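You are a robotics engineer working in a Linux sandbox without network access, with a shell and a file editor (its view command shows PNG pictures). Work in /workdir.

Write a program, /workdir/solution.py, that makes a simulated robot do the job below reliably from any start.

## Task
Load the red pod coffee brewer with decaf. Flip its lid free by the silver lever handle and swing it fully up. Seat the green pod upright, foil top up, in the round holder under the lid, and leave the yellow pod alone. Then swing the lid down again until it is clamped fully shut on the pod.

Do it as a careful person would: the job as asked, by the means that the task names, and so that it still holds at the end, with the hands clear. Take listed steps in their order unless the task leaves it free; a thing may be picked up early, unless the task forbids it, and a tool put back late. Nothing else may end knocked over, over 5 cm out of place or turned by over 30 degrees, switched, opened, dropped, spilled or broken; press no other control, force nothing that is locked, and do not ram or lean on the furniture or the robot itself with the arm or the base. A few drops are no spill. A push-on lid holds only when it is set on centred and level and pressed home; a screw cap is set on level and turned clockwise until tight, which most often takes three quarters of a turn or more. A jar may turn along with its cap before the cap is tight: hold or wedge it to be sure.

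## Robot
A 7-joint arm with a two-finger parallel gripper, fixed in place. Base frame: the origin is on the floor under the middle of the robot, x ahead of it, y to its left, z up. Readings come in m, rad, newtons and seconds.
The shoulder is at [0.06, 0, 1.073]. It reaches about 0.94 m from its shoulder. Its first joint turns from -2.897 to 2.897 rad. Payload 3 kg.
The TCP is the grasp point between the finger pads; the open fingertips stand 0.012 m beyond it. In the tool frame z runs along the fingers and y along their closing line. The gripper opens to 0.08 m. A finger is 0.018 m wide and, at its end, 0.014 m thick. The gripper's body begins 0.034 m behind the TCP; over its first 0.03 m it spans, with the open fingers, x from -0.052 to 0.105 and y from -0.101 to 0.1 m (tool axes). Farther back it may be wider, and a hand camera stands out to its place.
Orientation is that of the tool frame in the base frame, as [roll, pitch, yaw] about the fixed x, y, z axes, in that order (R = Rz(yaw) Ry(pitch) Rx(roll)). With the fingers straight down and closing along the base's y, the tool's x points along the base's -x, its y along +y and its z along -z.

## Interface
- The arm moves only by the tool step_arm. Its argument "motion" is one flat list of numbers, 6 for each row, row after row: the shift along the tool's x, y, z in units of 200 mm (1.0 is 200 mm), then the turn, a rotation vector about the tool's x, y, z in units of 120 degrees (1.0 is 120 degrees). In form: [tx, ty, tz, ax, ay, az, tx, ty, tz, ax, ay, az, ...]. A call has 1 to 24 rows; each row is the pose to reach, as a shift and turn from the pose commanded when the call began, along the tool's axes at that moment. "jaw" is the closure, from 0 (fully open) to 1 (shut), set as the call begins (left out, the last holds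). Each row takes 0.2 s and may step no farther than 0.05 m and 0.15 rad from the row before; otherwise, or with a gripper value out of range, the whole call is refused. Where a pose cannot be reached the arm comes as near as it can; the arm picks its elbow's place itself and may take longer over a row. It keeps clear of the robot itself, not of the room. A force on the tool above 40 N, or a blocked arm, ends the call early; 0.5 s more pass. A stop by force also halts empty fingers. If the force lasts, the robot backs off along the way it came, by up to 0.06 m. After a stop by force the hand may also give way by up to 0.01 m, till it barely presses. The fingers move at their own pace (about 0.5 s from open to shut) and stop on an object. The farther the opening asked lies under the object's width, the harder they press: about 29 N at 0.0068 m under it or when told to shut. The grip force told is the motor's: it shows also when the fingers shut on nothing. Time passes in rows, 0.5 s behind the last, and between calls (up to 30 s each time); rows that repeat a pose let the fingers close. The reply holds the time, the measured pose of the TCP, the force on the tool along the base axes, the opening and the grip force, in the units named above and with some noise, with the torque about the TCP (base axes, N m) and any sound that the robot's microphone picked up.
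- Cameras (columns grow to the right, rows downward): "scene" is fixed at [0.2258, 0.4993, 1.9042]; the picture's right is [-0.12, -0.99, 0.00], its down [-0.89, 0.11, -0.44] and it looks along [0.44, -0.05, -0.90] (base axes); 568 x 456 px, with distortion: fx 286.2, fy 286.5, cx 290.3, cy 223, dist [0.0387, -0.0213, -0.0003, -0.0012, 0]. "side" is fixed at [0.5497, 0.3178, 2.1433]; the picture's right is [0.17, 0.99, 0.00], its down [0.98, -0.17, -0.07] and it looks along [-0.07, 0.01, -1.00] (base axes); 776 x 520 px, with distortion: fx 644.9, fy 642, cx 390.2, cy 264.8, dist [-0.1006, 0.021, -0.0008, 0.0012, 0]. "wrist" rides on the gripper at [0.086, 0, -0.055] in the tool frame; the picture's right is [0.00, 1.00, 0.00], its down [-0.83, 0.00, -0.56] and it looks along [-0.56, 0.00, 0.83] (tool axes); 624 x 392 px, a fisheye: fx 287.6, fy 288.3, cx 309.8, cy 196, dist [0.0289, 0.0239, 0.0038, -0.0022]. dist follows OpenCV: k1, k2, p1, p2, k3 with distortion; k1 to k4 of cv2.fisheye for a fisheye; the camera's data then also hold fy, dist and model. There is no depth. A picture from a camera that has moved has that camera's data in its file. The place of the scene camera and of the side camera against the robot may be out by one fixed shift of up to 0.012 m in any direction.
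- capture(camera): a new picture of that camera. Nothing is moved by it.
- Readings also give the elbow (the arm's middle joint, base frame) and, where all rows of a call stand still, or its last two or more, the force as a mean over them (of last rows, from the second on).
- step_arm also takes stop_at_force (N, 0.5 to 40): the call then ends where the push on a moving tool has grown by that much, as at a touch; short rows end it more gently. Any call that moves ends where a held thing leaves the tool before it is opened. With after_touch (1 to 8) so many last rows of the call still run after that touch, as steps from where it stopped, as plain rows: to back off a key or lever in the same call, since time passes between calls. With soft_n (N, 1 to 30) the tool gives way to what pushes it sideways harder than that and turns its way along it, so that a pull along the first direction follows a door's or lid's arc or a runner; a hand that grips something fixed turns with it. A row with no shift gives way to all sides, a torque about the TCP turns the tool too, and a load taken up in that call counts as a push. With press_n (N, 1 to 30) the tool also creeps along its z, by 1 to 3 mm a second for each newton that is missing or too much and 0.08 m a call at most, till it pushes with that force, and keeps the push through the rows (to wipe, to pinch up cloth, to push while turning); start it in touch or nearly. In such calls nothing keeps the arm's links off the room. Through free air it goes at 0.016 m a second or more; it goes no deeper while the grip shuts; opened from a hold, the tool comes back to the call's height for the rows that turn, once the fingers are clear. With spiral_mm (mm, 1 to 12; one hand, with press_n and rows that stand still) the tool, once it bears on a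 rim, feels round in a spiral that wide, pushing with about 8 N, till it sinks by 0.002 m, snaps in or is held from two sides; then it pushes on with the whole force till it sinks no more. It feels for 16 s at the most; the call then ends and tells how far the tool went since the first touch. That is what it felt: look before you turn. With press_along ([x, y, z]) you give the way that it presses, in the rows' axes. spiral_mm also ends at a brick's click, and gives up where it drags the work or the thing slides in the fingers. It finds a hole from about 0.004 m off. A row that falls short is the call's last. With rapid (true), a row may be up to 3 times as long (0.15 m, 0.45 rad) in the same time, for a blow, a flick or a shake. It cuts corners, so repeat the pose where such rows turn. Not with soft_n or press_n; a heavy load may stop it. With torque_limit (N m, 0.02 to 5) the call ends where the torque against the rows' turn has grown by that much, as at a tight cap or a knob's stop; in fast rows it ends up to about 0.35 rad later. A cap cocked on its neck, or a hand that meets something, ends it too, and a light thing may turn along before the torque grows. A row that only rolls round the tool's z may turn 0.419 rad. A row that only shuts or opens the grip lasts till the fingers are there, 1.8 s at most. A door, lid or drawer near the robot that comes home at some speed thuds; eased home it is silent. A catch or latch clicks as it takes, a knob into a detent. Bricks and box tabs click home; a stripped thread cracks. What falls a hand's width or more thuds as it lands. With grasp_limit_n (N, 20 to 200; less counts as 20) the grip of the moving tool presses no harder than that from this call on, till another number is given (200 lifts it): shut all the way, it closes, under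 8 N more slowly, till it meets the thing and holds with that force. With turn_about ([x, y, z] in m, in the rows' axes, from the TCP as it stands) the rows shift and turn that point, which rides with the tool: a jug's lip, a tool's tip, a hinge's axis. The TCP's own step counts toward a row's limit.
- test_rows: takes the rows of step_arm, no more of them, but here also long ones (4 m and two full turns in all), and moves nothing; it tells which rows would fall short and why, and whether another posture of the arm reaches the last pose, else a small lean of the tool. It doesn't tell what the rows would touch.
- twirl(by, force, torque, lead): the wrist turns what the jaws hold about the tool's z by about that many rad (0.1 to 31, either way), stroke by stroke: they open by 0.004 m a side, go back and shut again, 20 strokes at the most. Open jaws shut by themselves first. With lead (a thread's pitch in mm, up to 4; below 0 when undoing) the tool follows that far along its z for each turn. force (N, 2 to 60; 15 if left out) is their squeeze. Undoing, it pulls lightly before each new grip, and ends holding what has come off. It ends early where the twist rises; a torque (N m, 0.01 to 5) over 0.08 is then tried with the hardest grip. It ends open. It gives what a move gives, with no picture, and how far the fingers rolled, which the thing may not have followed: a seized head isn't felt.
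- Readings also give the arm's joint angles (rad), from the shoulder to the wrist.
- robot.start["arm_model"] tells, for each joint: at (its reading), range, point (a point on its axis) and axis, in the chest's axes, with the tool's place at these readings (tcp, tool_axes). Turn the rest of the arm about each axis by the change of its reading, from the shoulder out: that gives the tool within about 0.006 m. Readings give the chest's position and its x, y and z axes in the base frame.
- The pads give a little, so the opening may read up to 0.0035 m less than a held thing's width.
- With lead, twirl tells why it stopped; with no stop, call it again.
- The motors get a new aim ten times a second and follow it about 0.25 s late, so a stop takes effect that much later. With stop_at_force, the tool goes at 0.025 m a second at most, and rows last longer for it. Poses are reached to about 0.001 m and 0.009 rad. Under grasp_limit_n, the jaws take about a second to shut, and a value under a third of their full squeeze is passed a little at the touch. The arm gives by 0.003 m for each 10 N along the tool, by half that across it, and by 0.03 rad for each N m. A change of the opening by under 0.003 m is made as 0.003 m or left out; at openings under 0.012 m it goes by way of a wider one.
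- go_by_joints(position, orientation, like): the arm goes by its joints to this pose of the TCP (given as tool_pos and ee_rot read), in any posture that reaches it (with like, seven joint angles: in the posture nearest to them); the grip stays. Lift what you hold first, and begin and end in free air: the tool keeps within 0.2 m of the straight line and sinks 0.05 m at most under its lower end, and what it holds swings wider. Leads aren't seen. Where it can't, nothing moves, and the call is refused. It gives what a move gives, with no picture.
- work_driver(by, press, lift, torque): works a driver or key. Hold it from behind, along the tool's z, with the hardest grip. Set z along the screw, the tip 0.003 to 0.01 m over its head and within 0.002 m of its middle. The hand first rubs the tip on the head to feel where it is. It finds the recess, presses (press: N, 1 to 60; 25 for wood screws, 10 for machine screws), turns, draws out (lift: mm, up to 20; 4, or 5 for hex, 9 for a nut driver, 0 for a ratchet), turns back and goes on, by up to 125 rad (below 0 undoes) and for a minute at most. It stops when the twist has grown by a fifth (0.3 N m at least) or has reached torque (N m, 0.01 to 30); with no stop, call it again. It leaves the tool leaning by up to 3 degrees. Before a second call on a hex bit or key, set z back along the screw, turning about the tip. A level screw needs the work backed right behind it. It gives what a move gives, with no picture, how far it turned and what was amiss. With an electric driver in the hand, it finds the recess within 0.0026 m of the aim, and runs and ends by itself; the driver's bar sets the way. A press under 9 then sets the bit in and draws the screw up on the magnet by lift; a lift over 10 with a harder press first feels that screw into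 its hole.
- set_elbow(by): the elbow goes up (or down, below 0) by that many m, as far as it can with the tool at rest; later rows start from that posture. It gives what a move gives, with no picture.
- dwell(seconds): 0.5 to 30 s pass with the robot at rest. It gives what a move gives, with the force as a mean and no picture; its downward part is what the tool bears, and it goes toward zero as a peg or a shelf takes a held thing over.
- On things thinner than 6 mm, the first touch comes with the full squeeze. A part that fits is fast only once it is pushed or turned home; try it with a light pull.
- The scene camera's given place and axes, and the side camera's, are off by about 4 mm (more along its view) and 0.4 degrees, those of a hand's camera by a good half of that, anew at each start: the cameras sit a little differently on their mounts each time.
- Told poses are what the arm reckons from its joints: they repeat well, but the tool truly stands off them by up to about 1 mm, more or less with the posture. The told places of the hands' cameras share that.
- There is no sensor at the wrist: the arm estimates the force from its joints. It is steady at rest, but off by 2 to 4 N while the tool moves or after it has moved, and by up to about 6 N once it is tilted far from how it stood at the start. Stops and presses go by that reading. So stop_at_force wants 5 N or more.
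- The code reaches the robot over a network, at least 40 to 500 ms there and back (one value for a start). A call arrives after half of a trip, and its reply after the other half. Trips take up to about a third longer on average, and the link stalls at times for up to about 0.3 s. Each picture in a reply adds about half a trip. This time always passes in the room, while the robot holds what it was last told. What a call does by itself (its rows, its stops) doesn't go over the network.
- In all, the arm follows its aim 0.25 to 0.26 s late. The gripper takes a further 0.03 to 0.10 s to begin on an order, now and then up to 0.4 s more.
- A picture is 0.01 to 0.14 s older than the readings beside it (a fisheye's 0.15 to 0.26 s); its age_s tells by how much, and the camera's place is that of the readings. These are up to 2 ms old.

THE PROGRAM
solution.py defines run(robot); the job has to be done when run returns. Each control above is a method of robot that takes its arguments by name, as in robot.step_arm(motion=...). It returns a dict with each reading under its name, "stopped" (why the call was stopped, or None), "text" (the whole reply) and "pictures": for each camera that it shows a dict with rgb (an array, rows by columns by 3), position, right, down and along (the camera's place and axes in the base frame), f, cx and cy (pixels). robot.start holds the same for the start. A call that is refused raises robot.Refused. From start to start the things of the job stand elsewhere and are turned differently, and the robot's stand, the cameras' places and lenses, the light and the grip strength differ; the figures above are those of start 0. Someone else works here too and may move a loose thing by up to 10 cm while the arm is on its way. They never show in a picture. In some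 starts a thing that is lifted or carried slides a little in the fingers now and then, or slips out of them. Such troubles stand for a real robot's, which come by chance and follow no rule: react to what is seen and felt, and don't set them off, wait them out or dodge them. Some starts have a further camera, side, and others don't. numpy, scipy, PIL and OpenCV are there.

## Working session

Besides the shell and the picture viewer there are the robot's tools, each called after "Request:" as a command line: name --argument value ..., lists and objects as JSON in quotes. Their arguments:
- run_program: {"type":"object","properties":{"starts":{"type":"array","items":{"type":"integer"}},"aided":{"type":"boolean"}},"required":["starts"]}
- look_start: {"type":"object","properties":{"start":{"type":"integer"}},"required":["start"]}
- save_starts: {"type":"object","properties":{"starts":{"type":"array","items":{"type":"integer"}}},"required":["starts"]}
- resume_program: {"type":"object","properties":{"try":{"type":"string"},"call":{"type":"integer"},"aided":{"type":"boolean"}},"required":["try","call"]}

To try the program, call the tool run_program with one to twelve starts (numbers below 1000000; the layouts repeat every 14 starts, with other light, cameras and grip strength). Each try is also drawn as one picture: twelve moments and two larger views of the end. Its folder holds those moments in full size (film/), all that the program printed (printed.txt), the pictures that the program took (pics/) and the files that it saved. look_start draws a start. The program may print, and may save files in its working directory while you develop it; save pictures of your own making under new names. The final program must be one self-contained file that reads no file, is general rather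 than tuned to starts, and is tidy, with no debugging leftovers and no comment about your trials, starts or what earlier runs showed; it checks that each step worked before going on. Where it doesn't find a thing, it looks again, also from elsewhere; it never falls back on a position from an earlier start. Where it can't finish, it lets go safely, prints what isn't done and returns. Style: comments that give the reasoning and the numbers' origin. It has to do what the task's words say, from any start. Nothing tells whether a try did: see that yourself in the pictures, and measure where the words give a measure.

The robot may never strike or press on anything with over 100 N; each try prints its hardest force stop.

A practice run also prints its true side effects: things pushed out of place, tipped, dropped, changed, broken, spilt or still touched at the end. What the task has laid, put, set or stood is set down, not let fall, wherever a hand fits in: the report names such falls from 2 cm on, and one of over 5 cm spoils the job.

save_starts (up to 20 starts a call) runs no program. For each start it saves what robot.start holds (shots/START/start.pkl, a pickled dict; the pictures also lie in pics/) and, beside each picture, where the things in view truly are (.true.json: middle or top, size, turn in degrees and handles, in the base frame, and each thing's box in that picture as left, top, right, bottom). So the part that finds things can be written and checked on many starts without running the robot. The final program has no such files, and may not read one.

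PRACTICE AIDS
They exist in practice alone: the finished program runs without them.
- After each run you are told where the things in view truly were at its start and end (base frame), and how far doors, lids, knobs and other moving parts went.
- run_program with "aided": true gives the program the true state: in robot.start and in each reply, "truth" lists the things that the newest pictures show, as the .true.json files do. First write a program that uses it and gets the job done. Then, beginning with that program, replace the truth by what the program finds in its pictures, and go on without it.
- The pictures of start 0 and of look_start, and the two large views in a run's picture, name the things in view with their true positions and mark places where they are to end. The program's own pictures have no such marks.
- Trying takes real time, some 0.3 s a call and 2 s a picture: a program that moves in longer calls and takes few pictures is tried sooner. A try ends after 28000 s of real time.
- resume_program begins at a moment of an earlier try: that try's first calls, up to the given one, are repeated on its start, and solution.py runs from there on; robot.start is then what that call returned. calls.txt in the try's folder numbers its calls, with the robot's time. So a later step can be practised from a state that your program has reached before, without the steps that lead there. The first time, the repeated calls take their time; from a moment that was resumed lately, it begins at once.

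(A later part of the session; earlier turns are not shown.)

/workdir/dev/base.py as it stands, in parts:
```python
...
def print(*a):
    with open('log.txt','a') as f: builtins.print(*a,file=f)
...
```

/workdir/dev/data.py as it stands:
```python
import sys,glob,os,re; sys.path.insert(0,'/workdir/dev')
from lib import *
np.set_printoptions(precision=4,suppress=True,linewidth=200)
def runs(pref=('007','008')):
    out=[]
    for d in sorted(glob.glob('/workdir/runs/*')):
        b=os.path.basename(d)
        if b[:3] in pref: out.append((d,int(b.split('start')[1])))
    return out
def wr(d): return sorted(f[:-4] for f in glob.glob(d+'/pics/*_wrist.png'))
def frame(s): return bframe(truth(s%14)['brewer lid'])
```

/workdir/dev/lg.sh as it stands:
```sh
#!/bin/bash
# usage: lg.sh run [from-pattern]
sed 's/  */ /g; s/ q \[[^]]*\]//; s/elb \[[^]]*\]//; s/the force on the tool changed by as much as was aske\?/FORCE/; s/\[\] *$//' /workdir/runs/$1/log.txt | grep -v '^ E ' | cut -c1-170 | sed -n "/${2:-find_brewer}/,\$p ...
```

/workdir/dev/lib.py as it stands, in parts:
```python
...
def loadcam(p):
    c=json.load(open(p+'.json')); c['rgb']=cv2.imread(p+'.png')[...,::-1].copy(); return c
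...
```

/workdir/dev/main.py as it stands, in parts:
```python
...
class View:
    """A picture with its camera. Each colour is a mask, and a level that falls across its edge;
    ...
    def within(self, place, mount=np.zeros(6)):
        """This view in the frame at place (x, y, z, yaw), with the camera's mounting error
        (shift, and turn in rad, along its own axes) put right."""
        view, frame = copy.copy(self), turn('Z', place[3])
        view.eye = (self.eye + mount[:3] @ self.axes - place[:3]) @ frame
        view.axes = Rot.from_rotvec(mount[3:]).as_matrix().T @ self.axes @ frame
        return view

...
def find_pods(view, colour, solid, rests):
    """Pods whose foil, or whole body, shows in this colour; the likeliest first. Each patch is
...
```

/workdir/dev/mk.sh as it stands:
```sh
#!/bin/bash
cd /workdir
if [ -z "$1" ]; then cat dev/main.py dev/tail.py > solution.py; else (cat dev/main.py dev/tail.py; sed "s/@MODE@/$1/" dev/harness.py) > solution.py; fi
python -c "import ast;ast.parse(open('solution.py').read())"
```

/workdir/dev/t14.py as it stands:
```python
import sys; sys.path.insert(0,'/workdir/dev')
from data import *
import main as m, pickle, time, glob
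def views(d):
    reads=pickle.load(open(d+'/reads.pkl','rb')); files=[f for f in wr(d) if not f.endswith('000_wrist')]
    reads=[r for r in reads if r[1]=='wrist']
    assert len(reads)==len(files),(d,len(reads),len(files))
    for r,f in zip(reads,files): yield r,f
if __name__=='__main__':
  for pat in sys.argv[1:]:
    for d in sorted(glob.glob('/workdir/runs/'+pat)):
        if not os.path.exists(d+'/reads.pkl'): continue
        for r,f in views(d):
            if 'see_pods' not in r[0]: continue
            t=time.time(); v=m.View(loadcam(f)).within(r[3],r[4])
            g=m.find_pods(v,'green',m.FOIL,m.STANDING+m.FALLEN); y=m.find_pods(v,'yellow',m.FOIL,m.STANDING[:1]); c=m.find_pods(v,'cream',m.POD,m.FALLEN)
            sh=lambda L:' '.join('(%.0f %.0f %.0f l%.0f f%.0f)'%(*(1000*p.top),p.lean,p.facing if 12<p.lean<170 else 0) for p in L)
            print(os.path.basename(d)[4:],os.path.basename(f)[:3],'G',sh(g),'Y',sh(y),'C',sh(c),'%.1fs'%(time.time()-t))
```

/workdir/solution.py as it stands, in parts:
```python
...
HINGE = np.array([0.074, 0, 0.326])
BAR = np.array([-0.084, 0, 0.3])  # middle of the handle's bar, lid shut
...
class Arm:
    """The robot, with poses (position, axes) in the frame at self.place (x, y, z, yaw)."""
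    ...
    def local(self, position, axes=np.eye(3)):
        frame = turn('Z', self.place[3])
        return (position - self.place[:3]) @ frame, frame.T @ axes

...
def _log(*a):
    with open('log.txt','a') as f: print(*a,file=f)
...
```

```bash
cd /workdir && cat > dev/t16.py <<'EOF'
import sys; sys.path.insert(0,'/workdir/dev')
from t14 import *
import builtins
for pat in sys.argv[1:]:
    for d in sorted(glob.glob('/workdir/runs/'+pat)):
        if not os.path.exists(d+'/reads.pkl'): continue
        for r,f in views(d):
            if 'see_pods' not in r[0]: continue
            v=m.View(loadcam(f)).within(r[3],r[4]); got=[]
            def srt(x,key=None,**k):
                x=builtins.sorted(x,key=key,**k)
                if x and len(x[0])==2: got[:]=x
                return x
            m.sorted=srt
            m.find_pods(v,'green',m.FOIL,m.STANDING+m.FALLEN)
            if len(got)>1: print(os.path.basename(d),os.path.basename(f)[:3],[(round(s,2),round(p.lean),round(p.top[2],3)) for s,p in got])
EOF
python dev/t16.py '01[01]*'
```

```text
010_start14 056 [(np.float64(2.04), 0, np.float64(0.323)), (np.float64(1.68), 86, np.float64(0.312))]
010_start16 055 [(np.float64(2.04), 0, np.float64(0.324)), (np.float64(1.66), 87, np.float64(0.312))]
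010_start19 032 [(np.float64(2.09), 0, np.float64(0.041)), (np.float64(1.73), 79, np.float64(0.024))]
010_start19 053 [(np.float64(2.03), 0, np.float64(0.323)), (np.float64(1.67), 87, np.float64(0.312))]
010_start21 068 [(np.float64(2.05), 0, np.float64(0.322)), (np.float64(1.69), 88, np.float64(0.312)), (np.float64(1.47), 6, np.float64(0.324))]
010_start22 062 [(np.float64(2.04), 1, np.float64(0.322)), (np.float64(1.68), 89, np.float64(0.312))]
010_start24 055 [(np.float64(2.05), 0, np.float64(0.323)), (np.float64(1.67), 89, np.float64(0.312))]
011_start0 108 [(np.float64(2.04), 0, np.float64(0.323)), (np.float64(1.67), 89, np.float64(0.312))]
011_start2 033 [(np.float64(2.03), 0, np.float64(0.041)), (np.float64(1.5), 79, np.float64(0.024))]
011_start2 039 [(np.float64(2.03), 0, np.float64(0.041)), (np.float64(1.47), 79, np.float64(0.024))]
011_start2 115 [(np.float64(2.04), 1, np.float64(0.323)), (np.float64(1.64), 88, np.float64(0.312))]
011_start3 102 [(np.float64(2.05), 0, np.float64(0.323)), (np.float64(1.66), 88, np.float64(0.312))]
011_start5 032 [(np.float64(2.08), 0, np.float64(0.041)), (np.float64(1.61), 79, np.float64(0.024))]
011_start5 104 [(np.float64(2.04), 0, np.float64(0.323)), (np.float64(1.61), 88, np.float64(0.312))]
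```

Request:
run_program --starts '[1,4,11,7,9,12]' --aided true

```text
start 1: the program ran to its end; ended at 207 s after 89 calls; force stops 0; side effects: none; picture: runs/012_start1/film.png
truly, at the start (base frame, m): brewer lid middle [0.696, 0.378, 1.213], turned to -0.0 degrees (shut 0.0, open 95.0); decaf pod middle [0.383, 0.288, 0.92], turned 47.0 degrees
truly, at the end (base frame, m): brewer lid middle [0.696, 0.378, 1.213], turned to -0.0 degrees (shut 0.0, open 95.0); decaf pod middle [0.7, 0.382, 1.201], turned 36.0 degrees; back window middle [0.709, 0.005, 1.315], slid to 0.0 (shut 0.0, open 0.36); back window lock middle [0.702, -0.001, 1.573], turned to 0.0 degrees (shut 0.0, open 100.0); small cup button middle [0.773, 0.497, 1.214], slid to -0.0 (shut 0.0, open 0.004); large cup button middle [0.815, 0.455, 1.214], slid to -0.0 (shut 0.0, open 0.004); pod coffee brewer middle [0.766, 0.448, 1.055], turned -45.0 degrees
truly, parts that move: brewer lid turns from 0 (shut) to 95 (open) degrees: -0 at the start, -0 to 95 on the way, -0 at the end; back window slides from 0 (shut) to 360 (open) mm: 0 at the start, 0 to 0 on the way, 0 at the end; back window lock turns from 0 (shut) to 100 (open) degrees: 0 at the start, 0 to 0 on the way, 0 at the end; small cup button slides from 0 (shut) to 4 (open) mm: -0 at the start, -0 to -0 on the way, -0 at the end; large cup button slides from 0 (shut) to 4 (open) mm: -0 at the start, -0 to -0 on the way, -0 at the end; corner drawer slides from 0 (shut) to 368 (open) mm: 0 at the start, 0 to 0 on the way, 0 at the end
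The lid is up, at 92.4 degrees.
HARNESS tip at [-0.2484  0.196   0.05  ] -108.76671990602202
The pod leans by 80 degrees.
The pod is seated, 1.0 mm from the middle.
The lid is shut, at 0.2 degrees.
The brewer is loaded with the decaf pod and shut.

start 4: the program ran to its end; ended at 200 s after 86 calls; force stops 0; side effects: none; picture: runs/012_start4/film.png
truly, at the start (base frame, m): brewer lid middle [0.625, 0.378, 1.213], turned to -0.0 degrees (shut 0.0, open 95.0); decaf pod middle [0.348, 0.286, 0.92], turned -97.0 degrees; brewer pod holder top [0.63, 0.383, 1.179], turned -45.0 degrees; back window lock middle [0.631, -0.001, 1.573], turned to 0.0 degrees (shut 0.0, open 100.0); back window middle [0.638, 0.005, 1.315], slid to 0.0 (shut 0.0, open 0.36)
truly, at the end (base frame, m): brewer lid middle [0.625, 0.378, 1.213], turned to -0.0 degrees (shut 0.0, open 95.0); decaf pod middle [0.629, 0.385, 1.201], turned -80.0 degrees; brewer pod holder top [0.63, 0.383, 1.179], turned -45.0 degrees; back window middle [0.638, 0.005, 1.315], slid to 0.0 (shut 0.0, open 0.36); small cup button middle [0.702, 0.497, 1.214], slid to -0.0 (shut 0.0, open 0.004); large cup button middle [0.745, 0.455, 1.214], slid to -0.0 (shut 0.0, open 0.004); back window lock middle [0.631, -0.001, 1.573], turned to 0.0 degrees (shut 0.0, open 100.0); pod coffee brewer middle [0.696, 0.448, 1.055], turned -45.0 degrees
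truly, parts that move: brewer lid turns from 0 (shut) to 95 (open) degrees: -0 at the start, -0 to 95 on the way, -0 at the end; back window lock turns from 0 (shut) to 100 (open) degrees: 0 at the start, 0 to 0 on the way, 0 at the end; back window slides from 0 (shut) to 360 (open) mm: 0 at the start, 0 to 0 on the way, 0 at the end; small cup button slides from 0 (shut) to 4 (open) mm: -0 at the start, -0 to -0 on the way, -0 at the end; large cup button slides from 0 (shut) to 4 (open) mm: -0 at the start, -0 to -0 on the way, -0 at the end
The lid is up, at 95.7 degrees.
HARNESS tip at [-0.1809  0.0829  0.05  ] -108.26667886775107
The pod leans by 80 degrees.
The pod is seated, 3.3 mm from the middle.
The lid is shut, at 0.7 degrees.
The brewer is loaded with the decaf pod and shut.

start 11: the program ran to its end; ended at 192 s after 89 calls; force stops 0; side effects: none; picture: runs/012_start11/film.png
truly, at the start (base frame, m): brewer lid middle [0.661, 0.413, 1.213], turned to -0.0 degrees (shut 0.0, open 95.0); decaf pod middle [0.434, 0.472, 0.92], turned -84.0 degrees
truly, at the end (base frame, m): brewer lid middle [0.659, 0.411, 1.213], turned to -0.0 degrees (shut 0.0, open 95.0); decaf pod middle [0.663, 0.414, 1.201], turned -114.0 degrees; back window middle [0.674, 0.04, 1.315], slid to 0.0 (shut 0.0, open 0.36); back window lock middle [0.666, 0.034, 1.573], turned to 0.0 degrees (shut 0.0, open 100.0); large cup button middle [0.778, 0.488, 1.214], slid to -0.0 (shut 0.0, open 0.004); small cup button middle [0.736, 0.531, 1.214], slid to -0.0 (shut 0.0, open 0.004); pod coffee brewer middle [0.729, 0.482, 1.055], turned -45.0 degrees
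truly, parts that move: brewer lid turns from 0 (shut) to 95 (open) degrees: -0 at the start, -0 to 95 on the way, -0 at the end; back window slides from 0 (shut) to 360 (open) mm: 0 at the start, 0 to 0 on the way, 0 at the end; back window lock turns from 0 (shut) to 100 (open) degrees: 0 at the start, 0 to 0 on the way, 0 at the end; small cup button slides from 0 (shut) to 4 (open) mm: -0 at the start, -0 to -0 on the way, -0 at the end; large cup button slides from 0 (shut) to 4 (open) mm: -0 at the start, -0 to -0 on the way, -0 at the end
The lid is up, at 93.8 degrees.
HARNESS tip at [-0.1466  0.0759  0.05  ] 130.90922087258144
The pod leans by 80 degrees.
The pod is seated, 0.5 mm from the middle.
The lid is shut, at 0.6 degrees.
The brewer is loaded with the decaf pod and shut.

start 7: the program ran to its end; ended at 219 s after 94 calls; force stops 0; side effects: pod tipped; picture: runs/012_start7/film.png
truly, at the start (base frame, m): brewer lid middle [0.696, 0.166, 1.213], turned to -0.0 degrees (shut 0.0, open 95.0); decaf pod middle [0.462, 0.127, 0.92], turned 136.0 degrees; brewer pod holder top [0.701, 0.17, 1.179], turned -45.0 degrees
truly, at the end (base frame, m): brewer lid middle [0.746, 0.216, 1.307], turned to 92.4 degrees (shut 0.0, open 95.0); decaf pod middle [0.539, 0.071, 0.92], turned -160.0 degrees; brewer pod holder top [0.701, 0.17, 1.179], turned -45.0 degrees; small cup button middle [0.773, 0.285, 1.214], slid to -0.0 (shut 0.0, open 0.004); large cup button middle [0.815, 0.242, 1.214], slid to -0.0 (shut 0.0, open 0.004); pod coffee brewer middle [0.766, 0.236, 1.055], turned -45.0 degrees; back window middle [0.709, -0.207, 1.315], slid to 0.0 (shut 0.0, open 0.36); breakfast blend pod middle [0.325, 0.212,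 0.92], turned -135.0 degrees; sugar jar lid middle [0.598, 0.456, 1.055], turned -135.0 degrees
truly, parts that move: brewer lid turns from 0 (shut) to 95 (open) degrees: -0 at the start, -0 to 94.8 on the way, 92.4 at the end; small cup button slides from 0 (shut) to 4 (open) mm: -0 at the start, -0 to -0 on the way, -0 at the end; back window slides from 0 (shut) to 360 (open) mm: 0 at the start, 0 to 0 on the way, 0 at the end; large cup button slides from 0 (shut) to 4 (open) mm: -0 at the start, -0 to -0 on the way, -0 at the end; corner drawer slides from 0 (shut) to 368 (open) mm: 0 at the start, 0 to 0 on the way, 0 at the end
The lid is up, at 94.2 degrees.
HARNESS tip at [-0.2009  0.0429  0.05  ] 70.79255697255263
The pod leans by 80 degrees.
The pod is not as it was seen before.
The pod leans by 80 degrees.
The pod is not as it was seen before.
The pod leans by 80 degrees.
The pod is not as it was seen before.
The pod leans by 80 degrees.
The pod is not as it was seen before.
The pod leans by 80 degrees.
The pod is not as it was seen before.
The pod leans by 80 degrees.
The pod is not as it was seen before.
The pod leans by 80 degrees.
The pod is not as it was seen before.
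The pod leans by 80 degrees.
The pod is not as it was seen before.
The pod leans by 80 degrees.
The pod is not as it was seen before.
The pod leans by 80 degrees.
The pod is not as it was seen before.
The pod leans by 80 degrees.
The pod is not as it was seen before.
Not done: seating the green pod, shutting the lid (the pod could not be seated).

start 9: the program ran to its end; ended at 203 s after 91 calls; force stops 0; side effects: none; picture: runs/012_start9/film.png
truly, at the start (base frame, m): brewer lid middle [0.59, 0.343, 1.213], turned to -0.0 degrees (shut 0.0, open 95.0); decaf pod middle [0.426, 0.344, 0.92], turned 21.0 degrees
truly, at the end (base frame, m): brewer lid middle [0.59, 0.342, 1.213], turned to -0.0 degrees (shut 0.0, open 95.0); decaf pod middle [0.593, 0.347, 1.201], turned 15.0 degrees; small cup button middle [0.667, 0.462, 1.214], slid to -0.0 (shut 0.0, open 0.004); large cup button middle [0.709, 0.419, 1.214], slid to -0.0 (shut 0.0, open 0.004); back window middle [0.603, -0.03, 1.315], slid to 0.0 (shut 0.0, open 0.36); pod coffee brewer middle [0.66, 0.413, 1.055], turned -45.0 degrees
truly, parts that move: brewer lid turns from 0 (shut) to 95 (open) degrees: -0 at the start, -0 to 95 on the way, -0 at the end; back window slides from 0 (shut) to 360 (open) mm: 0 at the start, 0 to 0 on the way, 0 at the end; small cup button slides from 0 (shut) to 4 (open) mm: -0 at the start, -0 to -0 on the way, -0 at the end; large cup button slides from 0 (shut) to 4 (open) mm: -0 at the start, -0 to -0 on the way, -0 at the end
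The lid is up, at 92.9 degrees.
The pod is not as it was seen before.
HARNESS tip at [-0.1171  0.1807  0.05  ] 113.09057938026143
The pod leans by 80 degrees.
The pod is seated, 1.9 mm from the middle.
The lid is shut, at 0.6 degrees.
The brewer is loaded with the decaf pod and shut.

start 12: the program ran to its end; ended at 218 s after 87 calls; force stops 0; side effects: brewer was pushed out of place; brewer lid is still touched; picture: runs/012_start12/film.png
truly, at the start (base frame, m): brewer lid middle [0.625, 0.378, 1.213], turned to -0.0 degrees (shut 0.0, open 95.0); decaf pod middle [0.419, 0.421, 0.92], turned -42.0 degrees; brewer pod holder top [0.63, 0.383, 1.179], turned -45.0 degrees; back window lock middle [0.631, -0.001, 1.573], turned to 0.0 degrees (shut 0.0, open 100.0); back window middle [0.638, 0.005, 1.315], slid to 0.0 (shut 0.0, open 0.36)
truly, at the end (base frame, m): brewer lid middle [0.562, 0.315, 1.324], turned to 75.2 degrees (shut 0.0, open 95.0); decaf pod middle [0.526, 0.28, 1.23], turned -23.0 degrees; brewer pod holder top [0.523, 0.277, 1.207], turned -44.0 degrees; large cup button middle [0.638, 0.353, 1.227], slid to -0.0 (shut 0.0, open 0.004); small cup button middle [0.595, 0.395, 1.228], slid to -0.0 (shut 0.0, open 0.004); back window middle [0.638, 0.005, 1.315], slid to 0.0 (shut 0.0, open 0.36); pod coffee brewer middle [0.576, 0.335, 1.074], turned -44.0 degrees; back window lock middle [0.631, -0.001, 1.573], turned to 0.0 degrees (shut 0.0, open 100.0); brewer water tank middle [0.665, 0.428, 1.036], turned -44.0 degrees
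truly, parts that move: brewer lid turns from 0 (shut) to 95 (open) degrees: -0 at the start, -0 to 95 on the way, 75.2 at the end; back window lock turns from 0 (shut) to 100 (open) degrees: 0 at the start, 0 to 0 on the way, 0 at the end; back window slides from 0 (shut) to 360 (open) mm: 0 at the start, 0 to 0 on the way, 0 at the end; small cup button slides from 0 (shut) to 4 (open) mm: -0 at the start, -0 to -0 on the way, -0 at the end; large cup button slides from 0 (shut) to 4 (open) mm: -0 at the start, -0 to -0 on the way, -0 at the end
The lid is up, at 96.3 degrees.
HARNESS tip at [-0.1287  0.0487  0.05  ] 110.80276655055167
The pod leans by 80 degrees.
The pod is seated, 0.7 mm from the middle.
Not done: shutting the lid (the arm did not get through: out of reach).
```

```bash
cd /workdir && dev/lg.sh 012_start12 | sed -n '7,18p'; echo ...; dev/lg.sh 012_start12 | tail -22; echo; dev/lg.sh 012_start7 "^seat" | head -34
```

```text
 FIT measure_brewer not red [ 0.6291 0.3812 0.895 44.9932 0. 0. 0. 0. 0. 0. ] -> [ 0.6312 0.3827 0.8983 45.0182 0.0002 0.0015 0.0009 -0.0031 0.0006 -0.001 ] [0.66 0.56 0.
swing_lid/open_lid t=23.9 p [-0.1197 -0.0001 0.3352] F [-0.1 -1.6 0.4] w 0.0241  
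swing_lid/open_lid t=27.1 p [-0.085 -0.0001 0.3019] F [-3. -1.8 3. ] w 0.0241  
grip/swing_lid t=29.2 p [-0.0845 0.0001 0.3022] F [-1.2 -1.3 3.4] w 0.0119  
swing_lid/open_lid t=37.6 p [-0.0189 0.0003 0.4584] F [-2.8 -1.4 2.5] w 0.0119  
swing_lid/open_lid t=41.9 p [ 0.0496 -0.0001 0.485 ] F [-2.1 -2. 1.1] w 0.0116  
swing_lid/open_lid t=44.2 p [0.0616 0.0001 0.4868] F [-2.5 -2. -0.5] w 0.0116  stopped in row 7: FORCE 
grip/let_go_of_handle t=45.9 p [0.0608 0.0002 0.4885] F [-1.8 -2.3 3.2] w 0.0232  
let_go_of_handle/swing_lid t=47.8 p [0.0205 0.0003 0.5149] F [-0.2 -1.3 0.9] w 0.0238  
lid_angle/open_lid t=50.0 p [-0.1281 -0.0002 0.5008] F [-0.3 -0.3 0.3] w 0.0238  
 FIT lid_angle red [94. 0. 0. 0.] -> [96.2677 0.0008 -0.001 -0.1602] [0.41]
measure_holder/load_pod t=54.8 p [-0.0526 0.0006 0.4244] F [ 0.1 -0.9 1.3] w 0.0681  
...
carry/seat t=169.0 p [-0.169 0.0502 0.3702] F [-0.6 0.7 0. ] w 0.0464  
carry/seat t=171.7 p [-0.002 0.0006 0.3706] F [-0.1 -0.6 -0.3] w 0.0464  
 FIT pod_in_hand pale [0. 0. 0. 0.] -> [-0.0008 0.0005 0.0007 -0.8019] [0.72]
carry/seat t=173.7 p [-0.0019 0.0007 0.3463] F [-0.4 -1.4 -0.1] w 0.0464  
seat/seat t=176.5 p [-0.0015 -0.0002 0.3177] F [ 0.4 -1.5 1.6] w 0.0464  stopped in row 10: FORCE 
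grip/seat t=178.3 p [-0.0015 -0.0002 0.3177] F [-0.6 -1. 1.3] w 0.0623  
seat/seat t=180.4 p [-0.0015 -0.0004 0.3704] F [ 0.4 -0. 0.2] w 0.0623  
seat/seat t=182.2 p [-0.0528 0.0003 0.4251] F [-0.1 -0.4 0.1] w 0.0684  
 FIT find_pods green [-0.0014 0. 0.322 0. 0. 0. ] -> [-0.0009 0.0002 0.323 -0.0003 -0.0068 0.0026] [1.]
 FIT find_pods green [ 0.0173 -0.0001 0.305 0. 0. 0. ] -> [ 0.0089 -0.0001 0.3106 -0.0007 -0.1605 -0.0052] [0.73]
 FIT find_pods green [-0.0047 0. 0.325 0. 0. 0. ] -> [-0.0021 -0.0007 0.3256 0.2613 0.1123 0.055 ] [0.3]
lid_angle/shut_lid t=186.8 p [-0.1266 0.0007 0.4999] F [-0.9 -1.1 -0.2] w 0.0684  
 FIT lid_angle red [94. 0. 0. 0.] -> [96.141 0.0008 -0.001 -0.1685] [0.41]
swing_lid/shut_lid t=190.1 p [ 0.0231 -0.0008 0.5145] F [-0.8 -1.2 0.3] w 0.0232  
swing_lid/shut_lid t=193.3 p [ 0.0637 -0.0001 0.4881] F [-2.5 -1.8 3.7] w 0.0229  
grip/swing_lid t=195.3 p [ 0.0647 -0.0003 0.4842] F [-1.9 -1.6 -3.2] w 0.0119  
swing_lid/shut_lid t=204.0 p [-0.0775 0.0023 0.3923] F [-1.3 2.9 2.6] w 0.0116  
swing_lid/shut_lid t=208.4 p [-0.0888 -0.0014 0.3167] F [-7.8 1.1 3.1] w 0.0113  
swing_lid/shut_lid t=211.3 p [-0.0857 -0.0012 0.296 ] F [-10.5 -1.1 6.8] w 0.0107  ['heard: click']
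grip/let_go_of_handle t=213.7 p [-0.0865 -0.0016 0.2946] F [-6.6 0.1 -1.6] w 0.0223  
let_go_of_handle/swing_lid t=215.5 p [-0.115 0.0005 0.325 ] F [ 6.3 -0.2 -3. ] w 0.0238  
lid_angle/shut_lid t=218.0 p [-0.1282 -0.0014 0.4857] F [ 1.3 0.8 -37.3] w 0.0238  

seat/load_pod t=86.4 p [-0.2002 0.0441 0.3598] F [-0.9 -0.6 1.9] w 0.0676  
search/load_pod t=89.5 p [-0.22 0.1497 0.3601] F [0.5 0.6 0.9] w 0.0676  
 FIT find_pods yellow [-0.2377 0.2934 0.0415 0. 0. 0. ] -> [-0.2374 0.2943 0.0415 0.0019 -0.0003 0.0002] [1.]
 FIT find_pods cream [-0.1752 0.0636 0.0235 0. 0. 0. ] -> [-0.1766 0.0625 0.0235 -0.0016 0.0008 0.0172] [0.97]
 FIT find_pods cream [-0.2454 0.2801 0.0235 0. 0. 0. ] -> [-0.2459 0.2787 0.0235 0.0003 -0.0004 0.0124] [0.33]
 FIT find_pods cream [ 0.1609 -0.0922 0.0235 0. 0. 0. ] -> [ 0.1609 -0.0922 0.0235 0. 0. 0. ] [0.]
 FIT find_pods cream [-0.2352 0.2976 0. 0. 0. 0. ] -> [-0.2345 0.3008 -0. 0.0035 -0.0007 0.0052] [0.44]
 PLAN [-0.1795 0.0573 0.0235] 60.98462265800589 -20 room 0.0091
pick_up/stand_up t=94.9 p [-0.1797 0.0576 0.0884] F [-0.7 0.6 2.4] w 0.0676  
 FIT find_pods cream [-0.3602 0.1465 0.0235 0. 0. 0. ] -> [-0.3583 0.1463 0.0235 -0. 0. -0.0031] [0.02]
 FIT find_pods cream [-0.1871 0.0241 0.0235 0. 0. 0. ] -> [-0.1908 0.0248 0.0235 0.0009 -0.0006 -0.0494] [0.22]
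 FIT find_pods cream [-0.2205 0.1491 0. 0. 0. 0. ] -> [-0.2203 0.1486 -0. 0. 0. 0. ] [0.02]
 FIT find_pods cream [-0.3693 0.1276 0. 0. 0. 0. ] -> [-0.3693 0.1276 0. 0. 0. 0. ] [0.]
pick_up/stand_up t=98.5 p [-0.1786 0.0576 0.3597] F [-0.8 0.8 2.7] w 0.0676  
search/load_pod t=101.5 p [-0.2196 0.1499 0.36 ] F [0.1 0.3 1.7] w 0.0676  
 FIT find_pods yellow [-0.2375 0.2938 0.0415 0. 0. 0. ] -> [-0.2374 0.2945 0.0415 0.0015 -0.0006 -0.0002] [1.]
 FIT find_pods cream [-0.1754 0.0642 0.0235 0. 0. 0. ] -> [-0.1764 0.0626 0.0235 -0.003 0.0018 0.0047] [0.98]
 FIT find_pods cream [-0.2455 0.2802 0.0235 0. 0. 0. ] -> [-0.2459 0.279 0.0235 0.0004 -0.0004 -0.0103] [0.34]
 FIT find_pods cream [ 0.162 -0.0887 0.0235 0. 0. 0. ] -> [ 0.1756 -0.0938 0.0235 -0. -0.0007 -0.0224] [0.05]
 FIT find_pods cream [-0.2353 0.2977 0. 0. 0. 0. ] -> [-0.2336 0.3 0. 0.002 -0.0007 0.0023] [0.42]
 PLAN [-0.1793 0.0574 0.0235] 60.26883812295392 -20 room 0.0091
pick_up/stand_up t=107.0 p [-0.1799 0.0574 0.0884] F [-0.4 0.3 2.6] w 0.0676  
 FIT find_pods cream [-0.3611 0.0959 0.0235 0. 0. 0. ] -> [-0.3597 0.095 0.0235 -0. -0. -0.0021] [0.02]
 FIT find_pods cream [-0.1926 0.0263 0.0235 0. 0. 0. ] -> [-0.1931 0.0248 0.0234 -0.0004 0.0002 -0.0113] [0.19]
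 FIT find_pods cream [-0.2199 0.1483 0. 0. 0. 0. ] -> [-0.2201 0.1485 0. -0. -0. -0. ] [0.02]
 FIT find_pods cream [-0.1825 0.0438 0. 0. 0. 0. ] -> [-0.1841 0.0465 0. 0.0025 0.0015 0.0257] [0.28]
pick_up/stand_up t=110.5 p [-0.1796 0.0566 0.3605] F [-0.5 -0.1 1.8] w 0.0676  
search/load_pod t=113.6 p [-0.2194 0.1499 0.3593] F [-0.2 -0.2 1.6] w 0.0676  
 FIT find_pods yellow [-0.2375 0.294 0.0415 0. 0. 0. ] -> [-0.2373 0.2945 0.0415 0.0016 -0.0005 0.0006] [1.]
 FIT find_pods cream [-0.1754 0.0641 0.0235 0. 0. 0. ] -> [-0.1767 0.063 0.0235 -0.0034 0.0021 0.0369] [0.95]
 FIT find_pods cream [-0.3765 0.0433 0.0235 0. 0. 0. ] -> [-0.3753 0.0415 0.0235 -0.0002 -0.0001 -0.1074] [0.28]
 FIT find_pods cream [-0.3763 0.0642 0. 0. 0. 0. ] -> [-0.377 0.0657 0. -0.0001 -0.0001 -0.0006] [0.19]
 FIT find_pods cream [-0.3957 0.134 0.0235 0. 0. 0. ] -> [-0.3951 0.1347 0.0235 -0. -0.0003 -0.1292] [0.11]
 PLAN [-0.1795 0.0578 0.0235] 62.11147687948623 -20 room 0.0091
```

View /workdir/runs/012_start12/film.png

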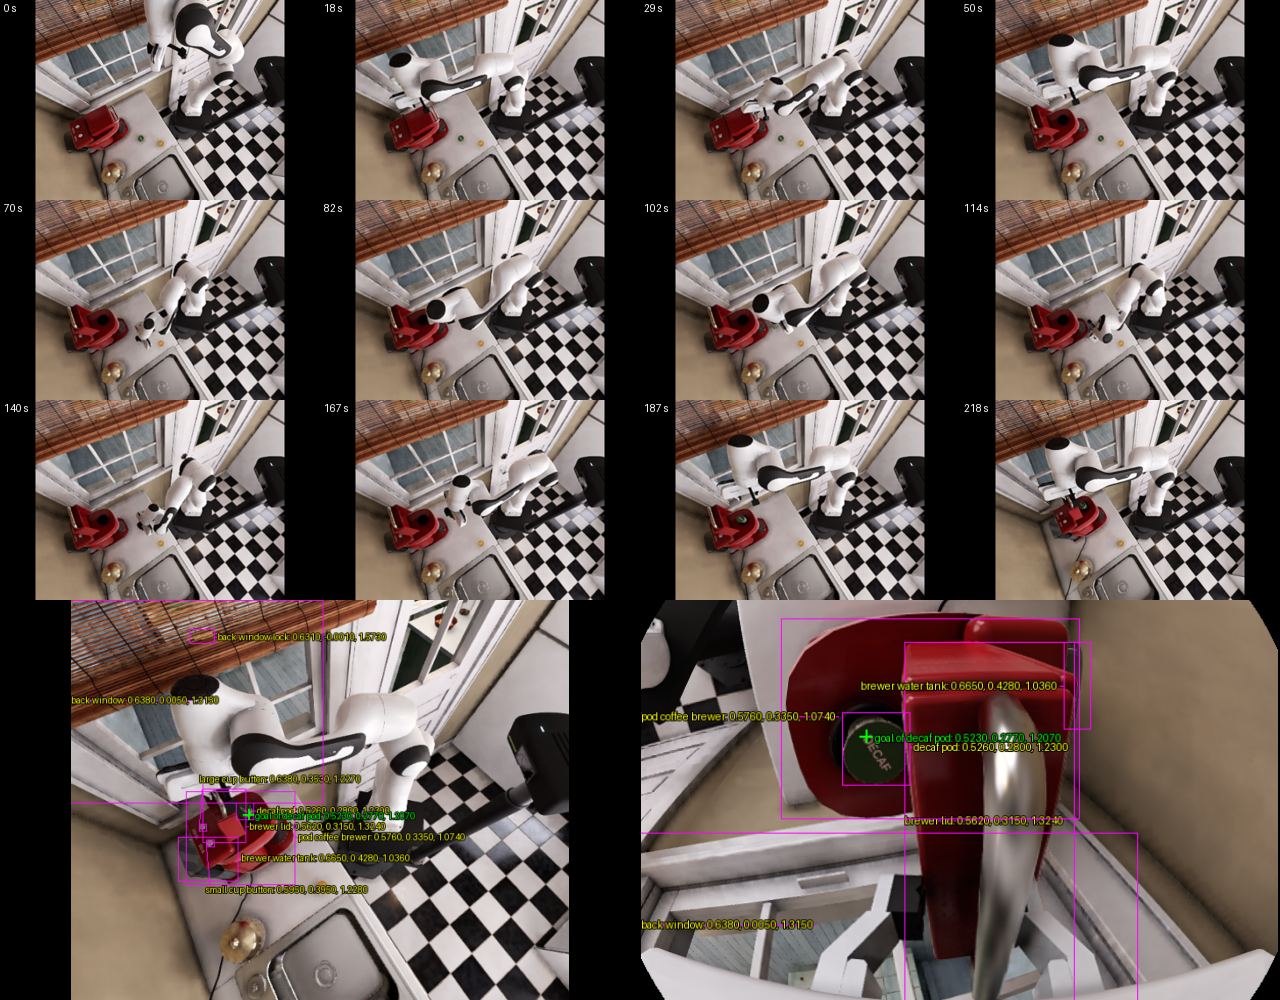

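```bash
cd /workdir && python - <<'EOF'
import json
d=json.load(open('/workdir/shots/0/pics/000_wrist.true.json'))
for t in d['things']:
    if 'lid' in t['name'] or 'holder' in t['name']: print(t)
EOF
cat > dev/bar.py <<'EOF'


# ---- practice: true place of the bar in the tool frame
_send2 = Arm.send
def send2(self, motion, **kw):
    _send2(self, motion, **kw)
    who = [f.function for f in inspect.stack()[1:6]]
    if 'truth' in self.robot.start and ('swing_lid' in who or 'let_go_of_handle' in who):
        for cam in ('wrist', 'scene'):
            r = self.robot.capture(camera=cam)
            L = [t for t in r['truth'] if t['name'] == 'brewer lid']
            if L: break
        if L:
            t = L[0]; p, R = self.pose
            h = self.local(np.array(t['handles'][0]))[0]; pv = self.local(np.array(t['pivot']))[0]
            _log('      BAR in tool', (1000 * (h - p) @ R).round(1)[1:], 'pivot off', (1000 * (pv - HINGE)).round(1), {k: v for k, v in t.items() if k.startswith('turned') or k in ('at', 'angle', 'now')})
Arm.send = send2
EOF
dev/mk.sh tip; cat dev/bar.py >> solution.py
```

```text
{'name': 'brewer lid', 'centre': [0.625, 0.378, 1.213], 'handles': [[0.571, 0.323, 1.2]], 'moves': 'turns', 'axis': [-0.71, 0.71, 0.0], 'pivot': [0.682, 0.435, 1.226], 'now': -0.0, 'shut_open': [0.0, 95.0], 'box': [491, 287, 593, 380]}
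{'name': 'brewer pod holder', 'top': [0.63, 0.383, 1.179], 'size': [0.052, 0.052], 'yaw': -45.0}
```

Request:
run_program --starts '[12,11]' --aided true

```text
start 12: the program ran to its end; ended at 251 s after 124 calls; force stops 0; side effects: none; picture: runs/013_start12/film.png
truly, at the start (base frame, m): brewer lid middle [0.625, 0.378, 1.213], turned to -0.0 degrees (shut 0.0, open 95.0); decaf pod middle [0.419, 0.421, 0.92], turned -42.0 degrees; brewer pod holder top [0.63, 0.383, 1.179], turned -45.0 degrees; back window lock middle [0.631, -0.001, 1.573], turned to 0.0 degrees (shut 0.0, open 100.0); back window middle [0.638, 0.005, 1.315], slid to 0.0 (shut 0.0, open 0.36)
truly, at the end (base frame, m): brewer lid middle [0.62, 0.374, 1.263], turned to 36.5 degrees (shut 0.0, open 95.0); decaf pod middle [0.62, 0.374, 1.201], turned -27.0 degrees; brewer pod holder top [0.619, 0.373, 1.179], turned -45.0 degrees; large cup button middle [0.734, 0.445, 1.214], slid to -0.0 (shut 0.0, open 0.004); small cup button middle [0.692, 0.487, 1.214], slid to -0.0 (shut 0.0, open 0.004); back window middle [0.638, 0.005, 1.315], slid to 0.0 (shut 0.0, open 0.36); back window lock middle [0.631, -0.001, 1.573], turned to 0.0 degrees (shut 0.0, open 100.0); pod coffee brewer middle [0.685, 0.439, 1.055], turned -45.0 degrees
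truly, parts that move: brewer lid turns from 0 (shut) to 95 (open) degrees: -0 at the start, -0 to 95 on the way, 36.5 at the end; back window lock turns from 0 (shut) to 100 (open) degrees: 0 at the start, 0 to 0 on the way, 0 at the end; back window slides from 0 (shut) to 360 (open) mm: 0 at the start, 0 to 0 on the way, 0 at the end; small cup button slides from 0 (shut) to 4 (open) mm: -0 at the start, -0 to -0 on the way, -0 at the end; large cup button slides from 0 (shut) to 4 (open) mm: -0 at the start, -0 to -0 on the way, -0 at the end
The lid is up, at 96.6 degrees.
HARNESS tip at [-0.1287  0.0487  0.05  ] 110.80276655055167
The pod leans by 80 degrees.
The pod is seated, 0.8 mm from the middle.
Not done: shutting the lid (the lid did not clamp shut).

start 11: the program ran to its end; ended at 198 s after 106 calls; force stops 0; side effects: none; picture: runs/013_start11/film.png
truly, at the start (base frame, m): brewer lid middle [0.661, 0.413, 1.213], turned to -0.0 degrees (shut 0.0, open 95.0); decaf pod middle [0.434, 0.472, 0.92], turned -84.0 degrees
truly, at the end (base frame, m): brewer lid middle [0.66, 0.413, 1.213], turned to -0.0 degrees (shut 0.0, open 95.0); decaf pod middle [0.664, 0.415, 1.201], turned 147.0 degrees; back window middle [0.674, 0.04, 1.315], slid to 0.0 (shut 0.0, open 0.36); back window lock middle [0.666, 0.034, 1.573], turned to 0.0 degrees (shut 0.0, open 100.0); large cup button middle [0.78, 0.489, 1.214], slid to -0.0 (shut 0.0, open 0.004); small cup button middle [0.738, 0.532, 1.214], slid to -0.0 (shut 0.0, open 0.004); pod coffee brewer middle [0.731, 0.483, 1.055], turned -45.0 degrees
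truly, parts that move: brewer lid turns from 0 (shut) to 95 (open) degrees: -0 at the start, -0 to 95 on the way, -0 at the end; back window slides from 0 (shut) to 360 (open) mm: 0 at the start, 0 to 0 on the way, 0 at the end; back window lock turns from 0 (shut) to 100 (open) degrees: 0 at the start, 0 to 0 on the way, 0 at the end; small cup button slides from 0 (shut) to 4 (open) mm: -0 at the start, -0 to -0 on the way, -0 at the end; large cup button slides from 0 (shut) to 4 (open) mm: -0 at the start, -0 to -0 on the way, -0 at the end
The lid is up, at 94.0 degrees.
The pod is not as it was seen before.
HARNESS tip at [-0.1466  0.0759  0.05  ] 130.90922087258144
The pod leans by 80 degrees.
The pod is seated, 1.2 mm from the middle.
The lid is shut, at -0.1 degrees.
The brewer is loaded with the decaf pod and shut.
```

```bash
cd /workdir && for r in 013_start12 013_start11; do echo $r; dev/lg.sh $r | grep -E "swing_lid|BAR|let_go|lid_angle|measure_brewer not" | cut -c1-150; done
```

```text
013_start12
 FIT measure_brewer not red [ 0.6301 0.3812 0.895 45.5932 0. 0. 0. 0. 0. 0. ] -> [ 0.6311 0.3825 0.8983 45.0048 0.0001 0.0014 0.0011 -0.0033 0.0011 -0
send2/swing_lid t=23.9 p [-0.1197 0.0005 0.3344] F [ 0.1 -2.1 0.3] w 0.0241  
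 BAR in tool [ 1.6 48. ] pivot off [-0.8 1.1 1.7] {'now': -0.0}
send2/swing_lid t=27.5 p [-0.0854 0.0002 0.3018] F [-0. -1.3 1.9] w 0.0241  
 BAR in tool [0.5 0.7] pivot off [-0.8 1.1 1.7] {'now': -0.0}
 BAR in tool [-0.1 0.7] pivot off [-0.8 1.1 1.7] {'now': -0.0}
send2/swing_lid t=39.3 p [-0.0195 -0.0001 0.4583] F [-3.5 -0.8 0.4] w 0.0119  
 BAR in tool [ 0.3 -0.2] pivot off [-0.8 1.1 1.7] {'now': 64.0}
send2/swing_lid t=44.1 p [ 0.0493 -0.0003 0.485 ] F [-2.6 -2.2 -1.4] w 0.0116  
 BAR in tool [ 0.1 -1.1] pivot off [-0.8 1.1 1.7] {'now': 90.4}
send2/swing_lid t=47.0 p [ 0.0616 -0.0002 0.4868] F [-0.3 -1.4 -1. ] w 0.0119  stopped in row 8: FORCE 
 BAR in tool [ 0.5 -0.9] pivot off [-0.8 1.1 1.7] {'now': 95.0}
 BAR in tool [-1.7 -0.8] pivot off [-0.8 1.1 1.7] {'now': 94.5}
send2/let_go_of_handle t=51.8 p [ 0.0207 -0.0001 0.5158] F [ 0.4 -1.2 1.1] w 0.0238  
 BAR in tool [-3.2 46.3] pivot off [-0.8 1.1 1.7] {'now': 93.4}
send2/lid_angle t=54.5 p [-0.1276 0.0004 0.499 ] F [-0.1 -0.6 1.4] w 0.0238  
 FIT lid_angle red [94. 0. 0. 0.] -> [96.6188 0.0008 -0.001 -0.1749] [0.44]
send2/lid_angle t=192.0 p [-0.1274 -0.0001 0.5006] F [-0.1 -0.9 -0.2] w 0.0684  
 FIT lid_angle red [94. 0. 0. 0.] -> [96.2471 0.0009 -0.0011 -0.175 ] [0.44]
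send2/swing_lid t=195.3 p [0.0241 0. 0.5135] F [-1. -1.3 -0.4] w 0.0232  
 BAR in tool [-3.1 42.2] pivot off [-0.8 1.1 1.7] {'now': 93.4}
send2/swing_lid t=199.1 p [0.0632 0.0001 0.4882] F [-1.2 -1.8 4.6] w 0.0229  
 BAR in tool [-4.4 -3.7] pivot off [-0.8 1.1 1.7] {'now': 93.8}
 BAR in tool [ 0.4 -5.1] pivot off [-0.8 1.1 1.7] {'now': 95.0}
send2/swing_lid t=210.7 p [-0.0734 0.0012 0.3946] F [ 3. -0.8 -1.1] w 0.0  stopped in row 22: the held thing left the tool; the commanded pose is 
 BAR in tool [ 0.2 -12.1] pivot off [-15. 1.1 1.7] {'now': 37.2}
 BAR in tool [ 2.3 -11.9] pivot off [-15. 1.1 1.7] {'now': 37.2}
send2/let_go_of_handle t=215.5 p [-0.1124 0.0007 0.4257] F [ 0.7 -0.1 0.5] w 0.0241  
 BAR in tool [ 2.3 37.7] pivot off [-15. 1.1 1.7] {'now': 37.2}
send2/lid_angle t=218.1 p [-0.1272 0.0002 0.5003] F [-1.1 -0.4 0. ] w 0.0241  
 FIT lid_angle red [32. 0. 0. 0.] -> [33.3767 0. -0. -0.0277] [0.27]
send2/swing_lid t=220.7 p [-0.1098 0.0004 0.4248] F [-0.1 -1.4 0.7] w 0.0241  
 BAR in tool [ 1.7 35.1] pivot off [-15. 1.1 1.7] {'now': 37.2}
send2/swing_lid t=224.5 p [-0.0742 -0.0003 0.3924] F [-0.7 -0.8 1.1] w 0.0238  
 BAR in tool [ 2.2 -13. ] pivot off [-15. 1.1 1.7] {'now': 37.2}
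 BAR in tool [ -1.8 -12.3] pivot off [-15. 1.1 1.7] {'now': 35.6}
 BAR in tool [ 1.4 -12.9] pivot off [-15. 1.1 1.7] {'now': 36.8}
send2/let_go_of_handle t=231.9 p [-0.1116 0.0001 0.4253] F [-0.1 -1.1 0.2] w 0.0241  
 BAR in tool [ 1.3 37. ] pivot off [-15. 1.1 1.7] {'now': 36.8}
send2/lid_angle t=234.6 p [-0.1278 -0.0003 0.4995] F [-0. -1.1 0.5] w 0.0241  
 FIT lid_angle red [32. 0. 0. 0.] -> [32.8826 0.0001 0.0001 -0.0364] [0.25]
send2/swing_lid t=237.2 p [-0.1098 -0.0003 0.4232] F [-1. 0.1 1.4] w 0.0241  
 BAR in tool [ 1.5 34.2] pivot off [-15. 1.1 1.7] {'now': 36.8}
send2/swing_lid t=240.8 p [-0.0749 0.0002 0.3913] F [-1.9 -0.1 1.6] w 0.0241  
 BAR in tool [ 1.6 -12.4] pivot off [-15. 1.1 1.7] {'now': 36.5}
 BAR in tool [ -1.3 -11.8] pivot off [-15. 1.1 1.7] {'now': 35.4}
 BAR in tool [ 2. -12.4] pivot off [-15. 1.1 1.7] {'now': 36.5}
send2/let_go_of_handle t=248.1 p [-0.1121 0.0002 0.424 ] F [-0.1 -1.8 0.2] w 0.0241  
 BAR in tool [ 1.2 36.6] pivot off [-15. 1.1 1.7] {'now': 36.5}
send2/lid_angle t=250.8 p [-0.127 -0.0002 0.5004] F [ 0.6 -1. -0.3] w 0.0241  
 FIT lid_angle red [32. 0. 0. 0.] -> [31.7539 0. 0.0001 -0.0553] [0.28]
013_start11
 FIT measure_brewer not red [ 0.6644 0.4157 0.892 45.1839 0. 0. 0. 0. 0. 0. ] -> [ 0.6632 0.416 0.8991 45.301 0.0024 0.0032 0.0011 -0.0033 0.0001 -0.0
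send2/swing_lid t=19.2 p [-0.1194 -0.0008 0.3347] F [-1.1 2.1 -2.2] w 0.0237  
 BAR in tool [ 3.4 51.2] pivot off [ 2.9 -1. 0.9] {'now': -0.0}
send2/swing_lid t=22.2 p [-0.0847 0.0004 0.3011] F [-0.4 0.5 -2.3] w 0.0237  
 BAR in tool [2.6 2.9] pivot off [ 2.9 -1. 0.9] {'now': -0.0}
 BAR in tool [-1.1 3. ] pivot off [ 2.9 -1. 0.9] {'now': -0.0}
send2/swing_lid t=32.6 p [-0.0217 0.0001 0.4567] F [-2. 3.1 -2.3] w 0.0116  
 BAR in tool [-0.5 2.4] pivot off [ 2.9 -1. 0.9] {'now': 62.4}
send2/swing_lid t=36.8 p [ 0.0495 -0.0006 0.4855] F [-1.1 1.8 -1. ] w 0.0118  
 BAR in tool [-0.2 0.8] pivot off [ 2.9 -1. 0.9] {'now': 90.0}
send2/swing_lid t=39.0 p [ 0.0631 -0.0006 0.4871] F [-1.1 1.5 -1.5] w 0.0118  stopped in row 8: FORCE 
 BAR in tool [0.4 1. ] pivot off [ 2.9 -1. 0.9] {'now': 95.0}
 BAR in tool [-1.4 0.6] pivot off [ 2.9 -1. 0.9] {'now': 94.7}
send2/let_go_of_handle t=42.0 p [0.0203 0.0002 0.512 ] F [-0.3 1.8 -2.3] w 0.0237  
 BAR in tool [-3.3 46.1] pivot off [ 2.9 -1. 0.9] {'now': 93.0}
send2/lid_angle t=44.3 p [-0.1728 0.0003 0.5003] F [-0.2 0.9 -2.3] w 0.0237  
 FIT lid_angle red [92. 0. 0. 0.] -> [94.0406 0.0007 -0.0007 -0.1125] [0.33]
send2/lid_angle t=170.2 p [-0.173 0.0002 0.5008] F [ 0.3 -0.3 0.4] w 0.068  
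 FIT lid_angle red [92. 0. 0. 0.] -> [93.5212 0.0005 -0.0004 -0.0853] [0.31]
send2/swing_lid t=172.4 p [ 0.0157 -0.0006 0.5111] F [ 0.7 2.1 -1.6] w 0.0286  
 BAR in tool [ 0.5 49.6] pivot off [ 2.9 -1. 0.9] {'now': 93.0}
send2/swing_lid t=175.3 p [0.0546 0.0005 0.489 ] F [-2. 2.2 2.8] w 0.0241  
 BAR in tool [2.4 8.1] pivot off [ 2.9 -1. 0.9] {'now': 94.3}
 BAR in tool [0.1 5.4] pivot off [ 2.9 -1. 0.9] {'now': 93.3}
send2/swing_lid t=185.8 p [-0.0787 0.0012 0.3781] F [ 0. 2.7 -2.2] w 0.0116  
 BAR in tool [-1. 3.7] pivot off [ 2.9 -1. 0.9] {'now': 26.9}
send2/swing_lid t=189.5 p [-0.0862 0.0011 0.3157] F [ 3.3 3.7 -1.5] w 0.0118  
 BAR in tool [-0.4 5. ] pivot off [ 2.9 -1. 0.9] {'now': 3.8}
send2/swing_lid t=191.7 p [-0.0852 0.0008 0.3055] F [7. 4.1 0. ] w 0.0118  stopped in row 8: FORCE ['heard: click']
 BAR in tool [-0.6 5.9] pivot off [ 2.9 -1. 0.9] {'now': -0.0}
 BAR in tool [-0.6 5.9] pivot off [ 2.9 -1. 0.9] {'now': -0.0}
send2/let_go_of_handle t=195.4 p [-0.1223 -0.0013 0.3403] F [ 0.9 2.4 -2.3] w 0.0238  
 BAR in tool [ 1.7 56.7] pivot off [ 2.9 -1. 0.9] {'now': -0.0}
send2/lid_angle t=197.4 p [-0.1726 -0.001 0.5004] F [ 0.8 -1.3 -1.4] w 0.0238  
 FIT lid_angle red [0. 0. 0. 0.] -> [-0.1428 0.0006 -0.0003 -0.1232] [0.22 0.73 0.81]
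```

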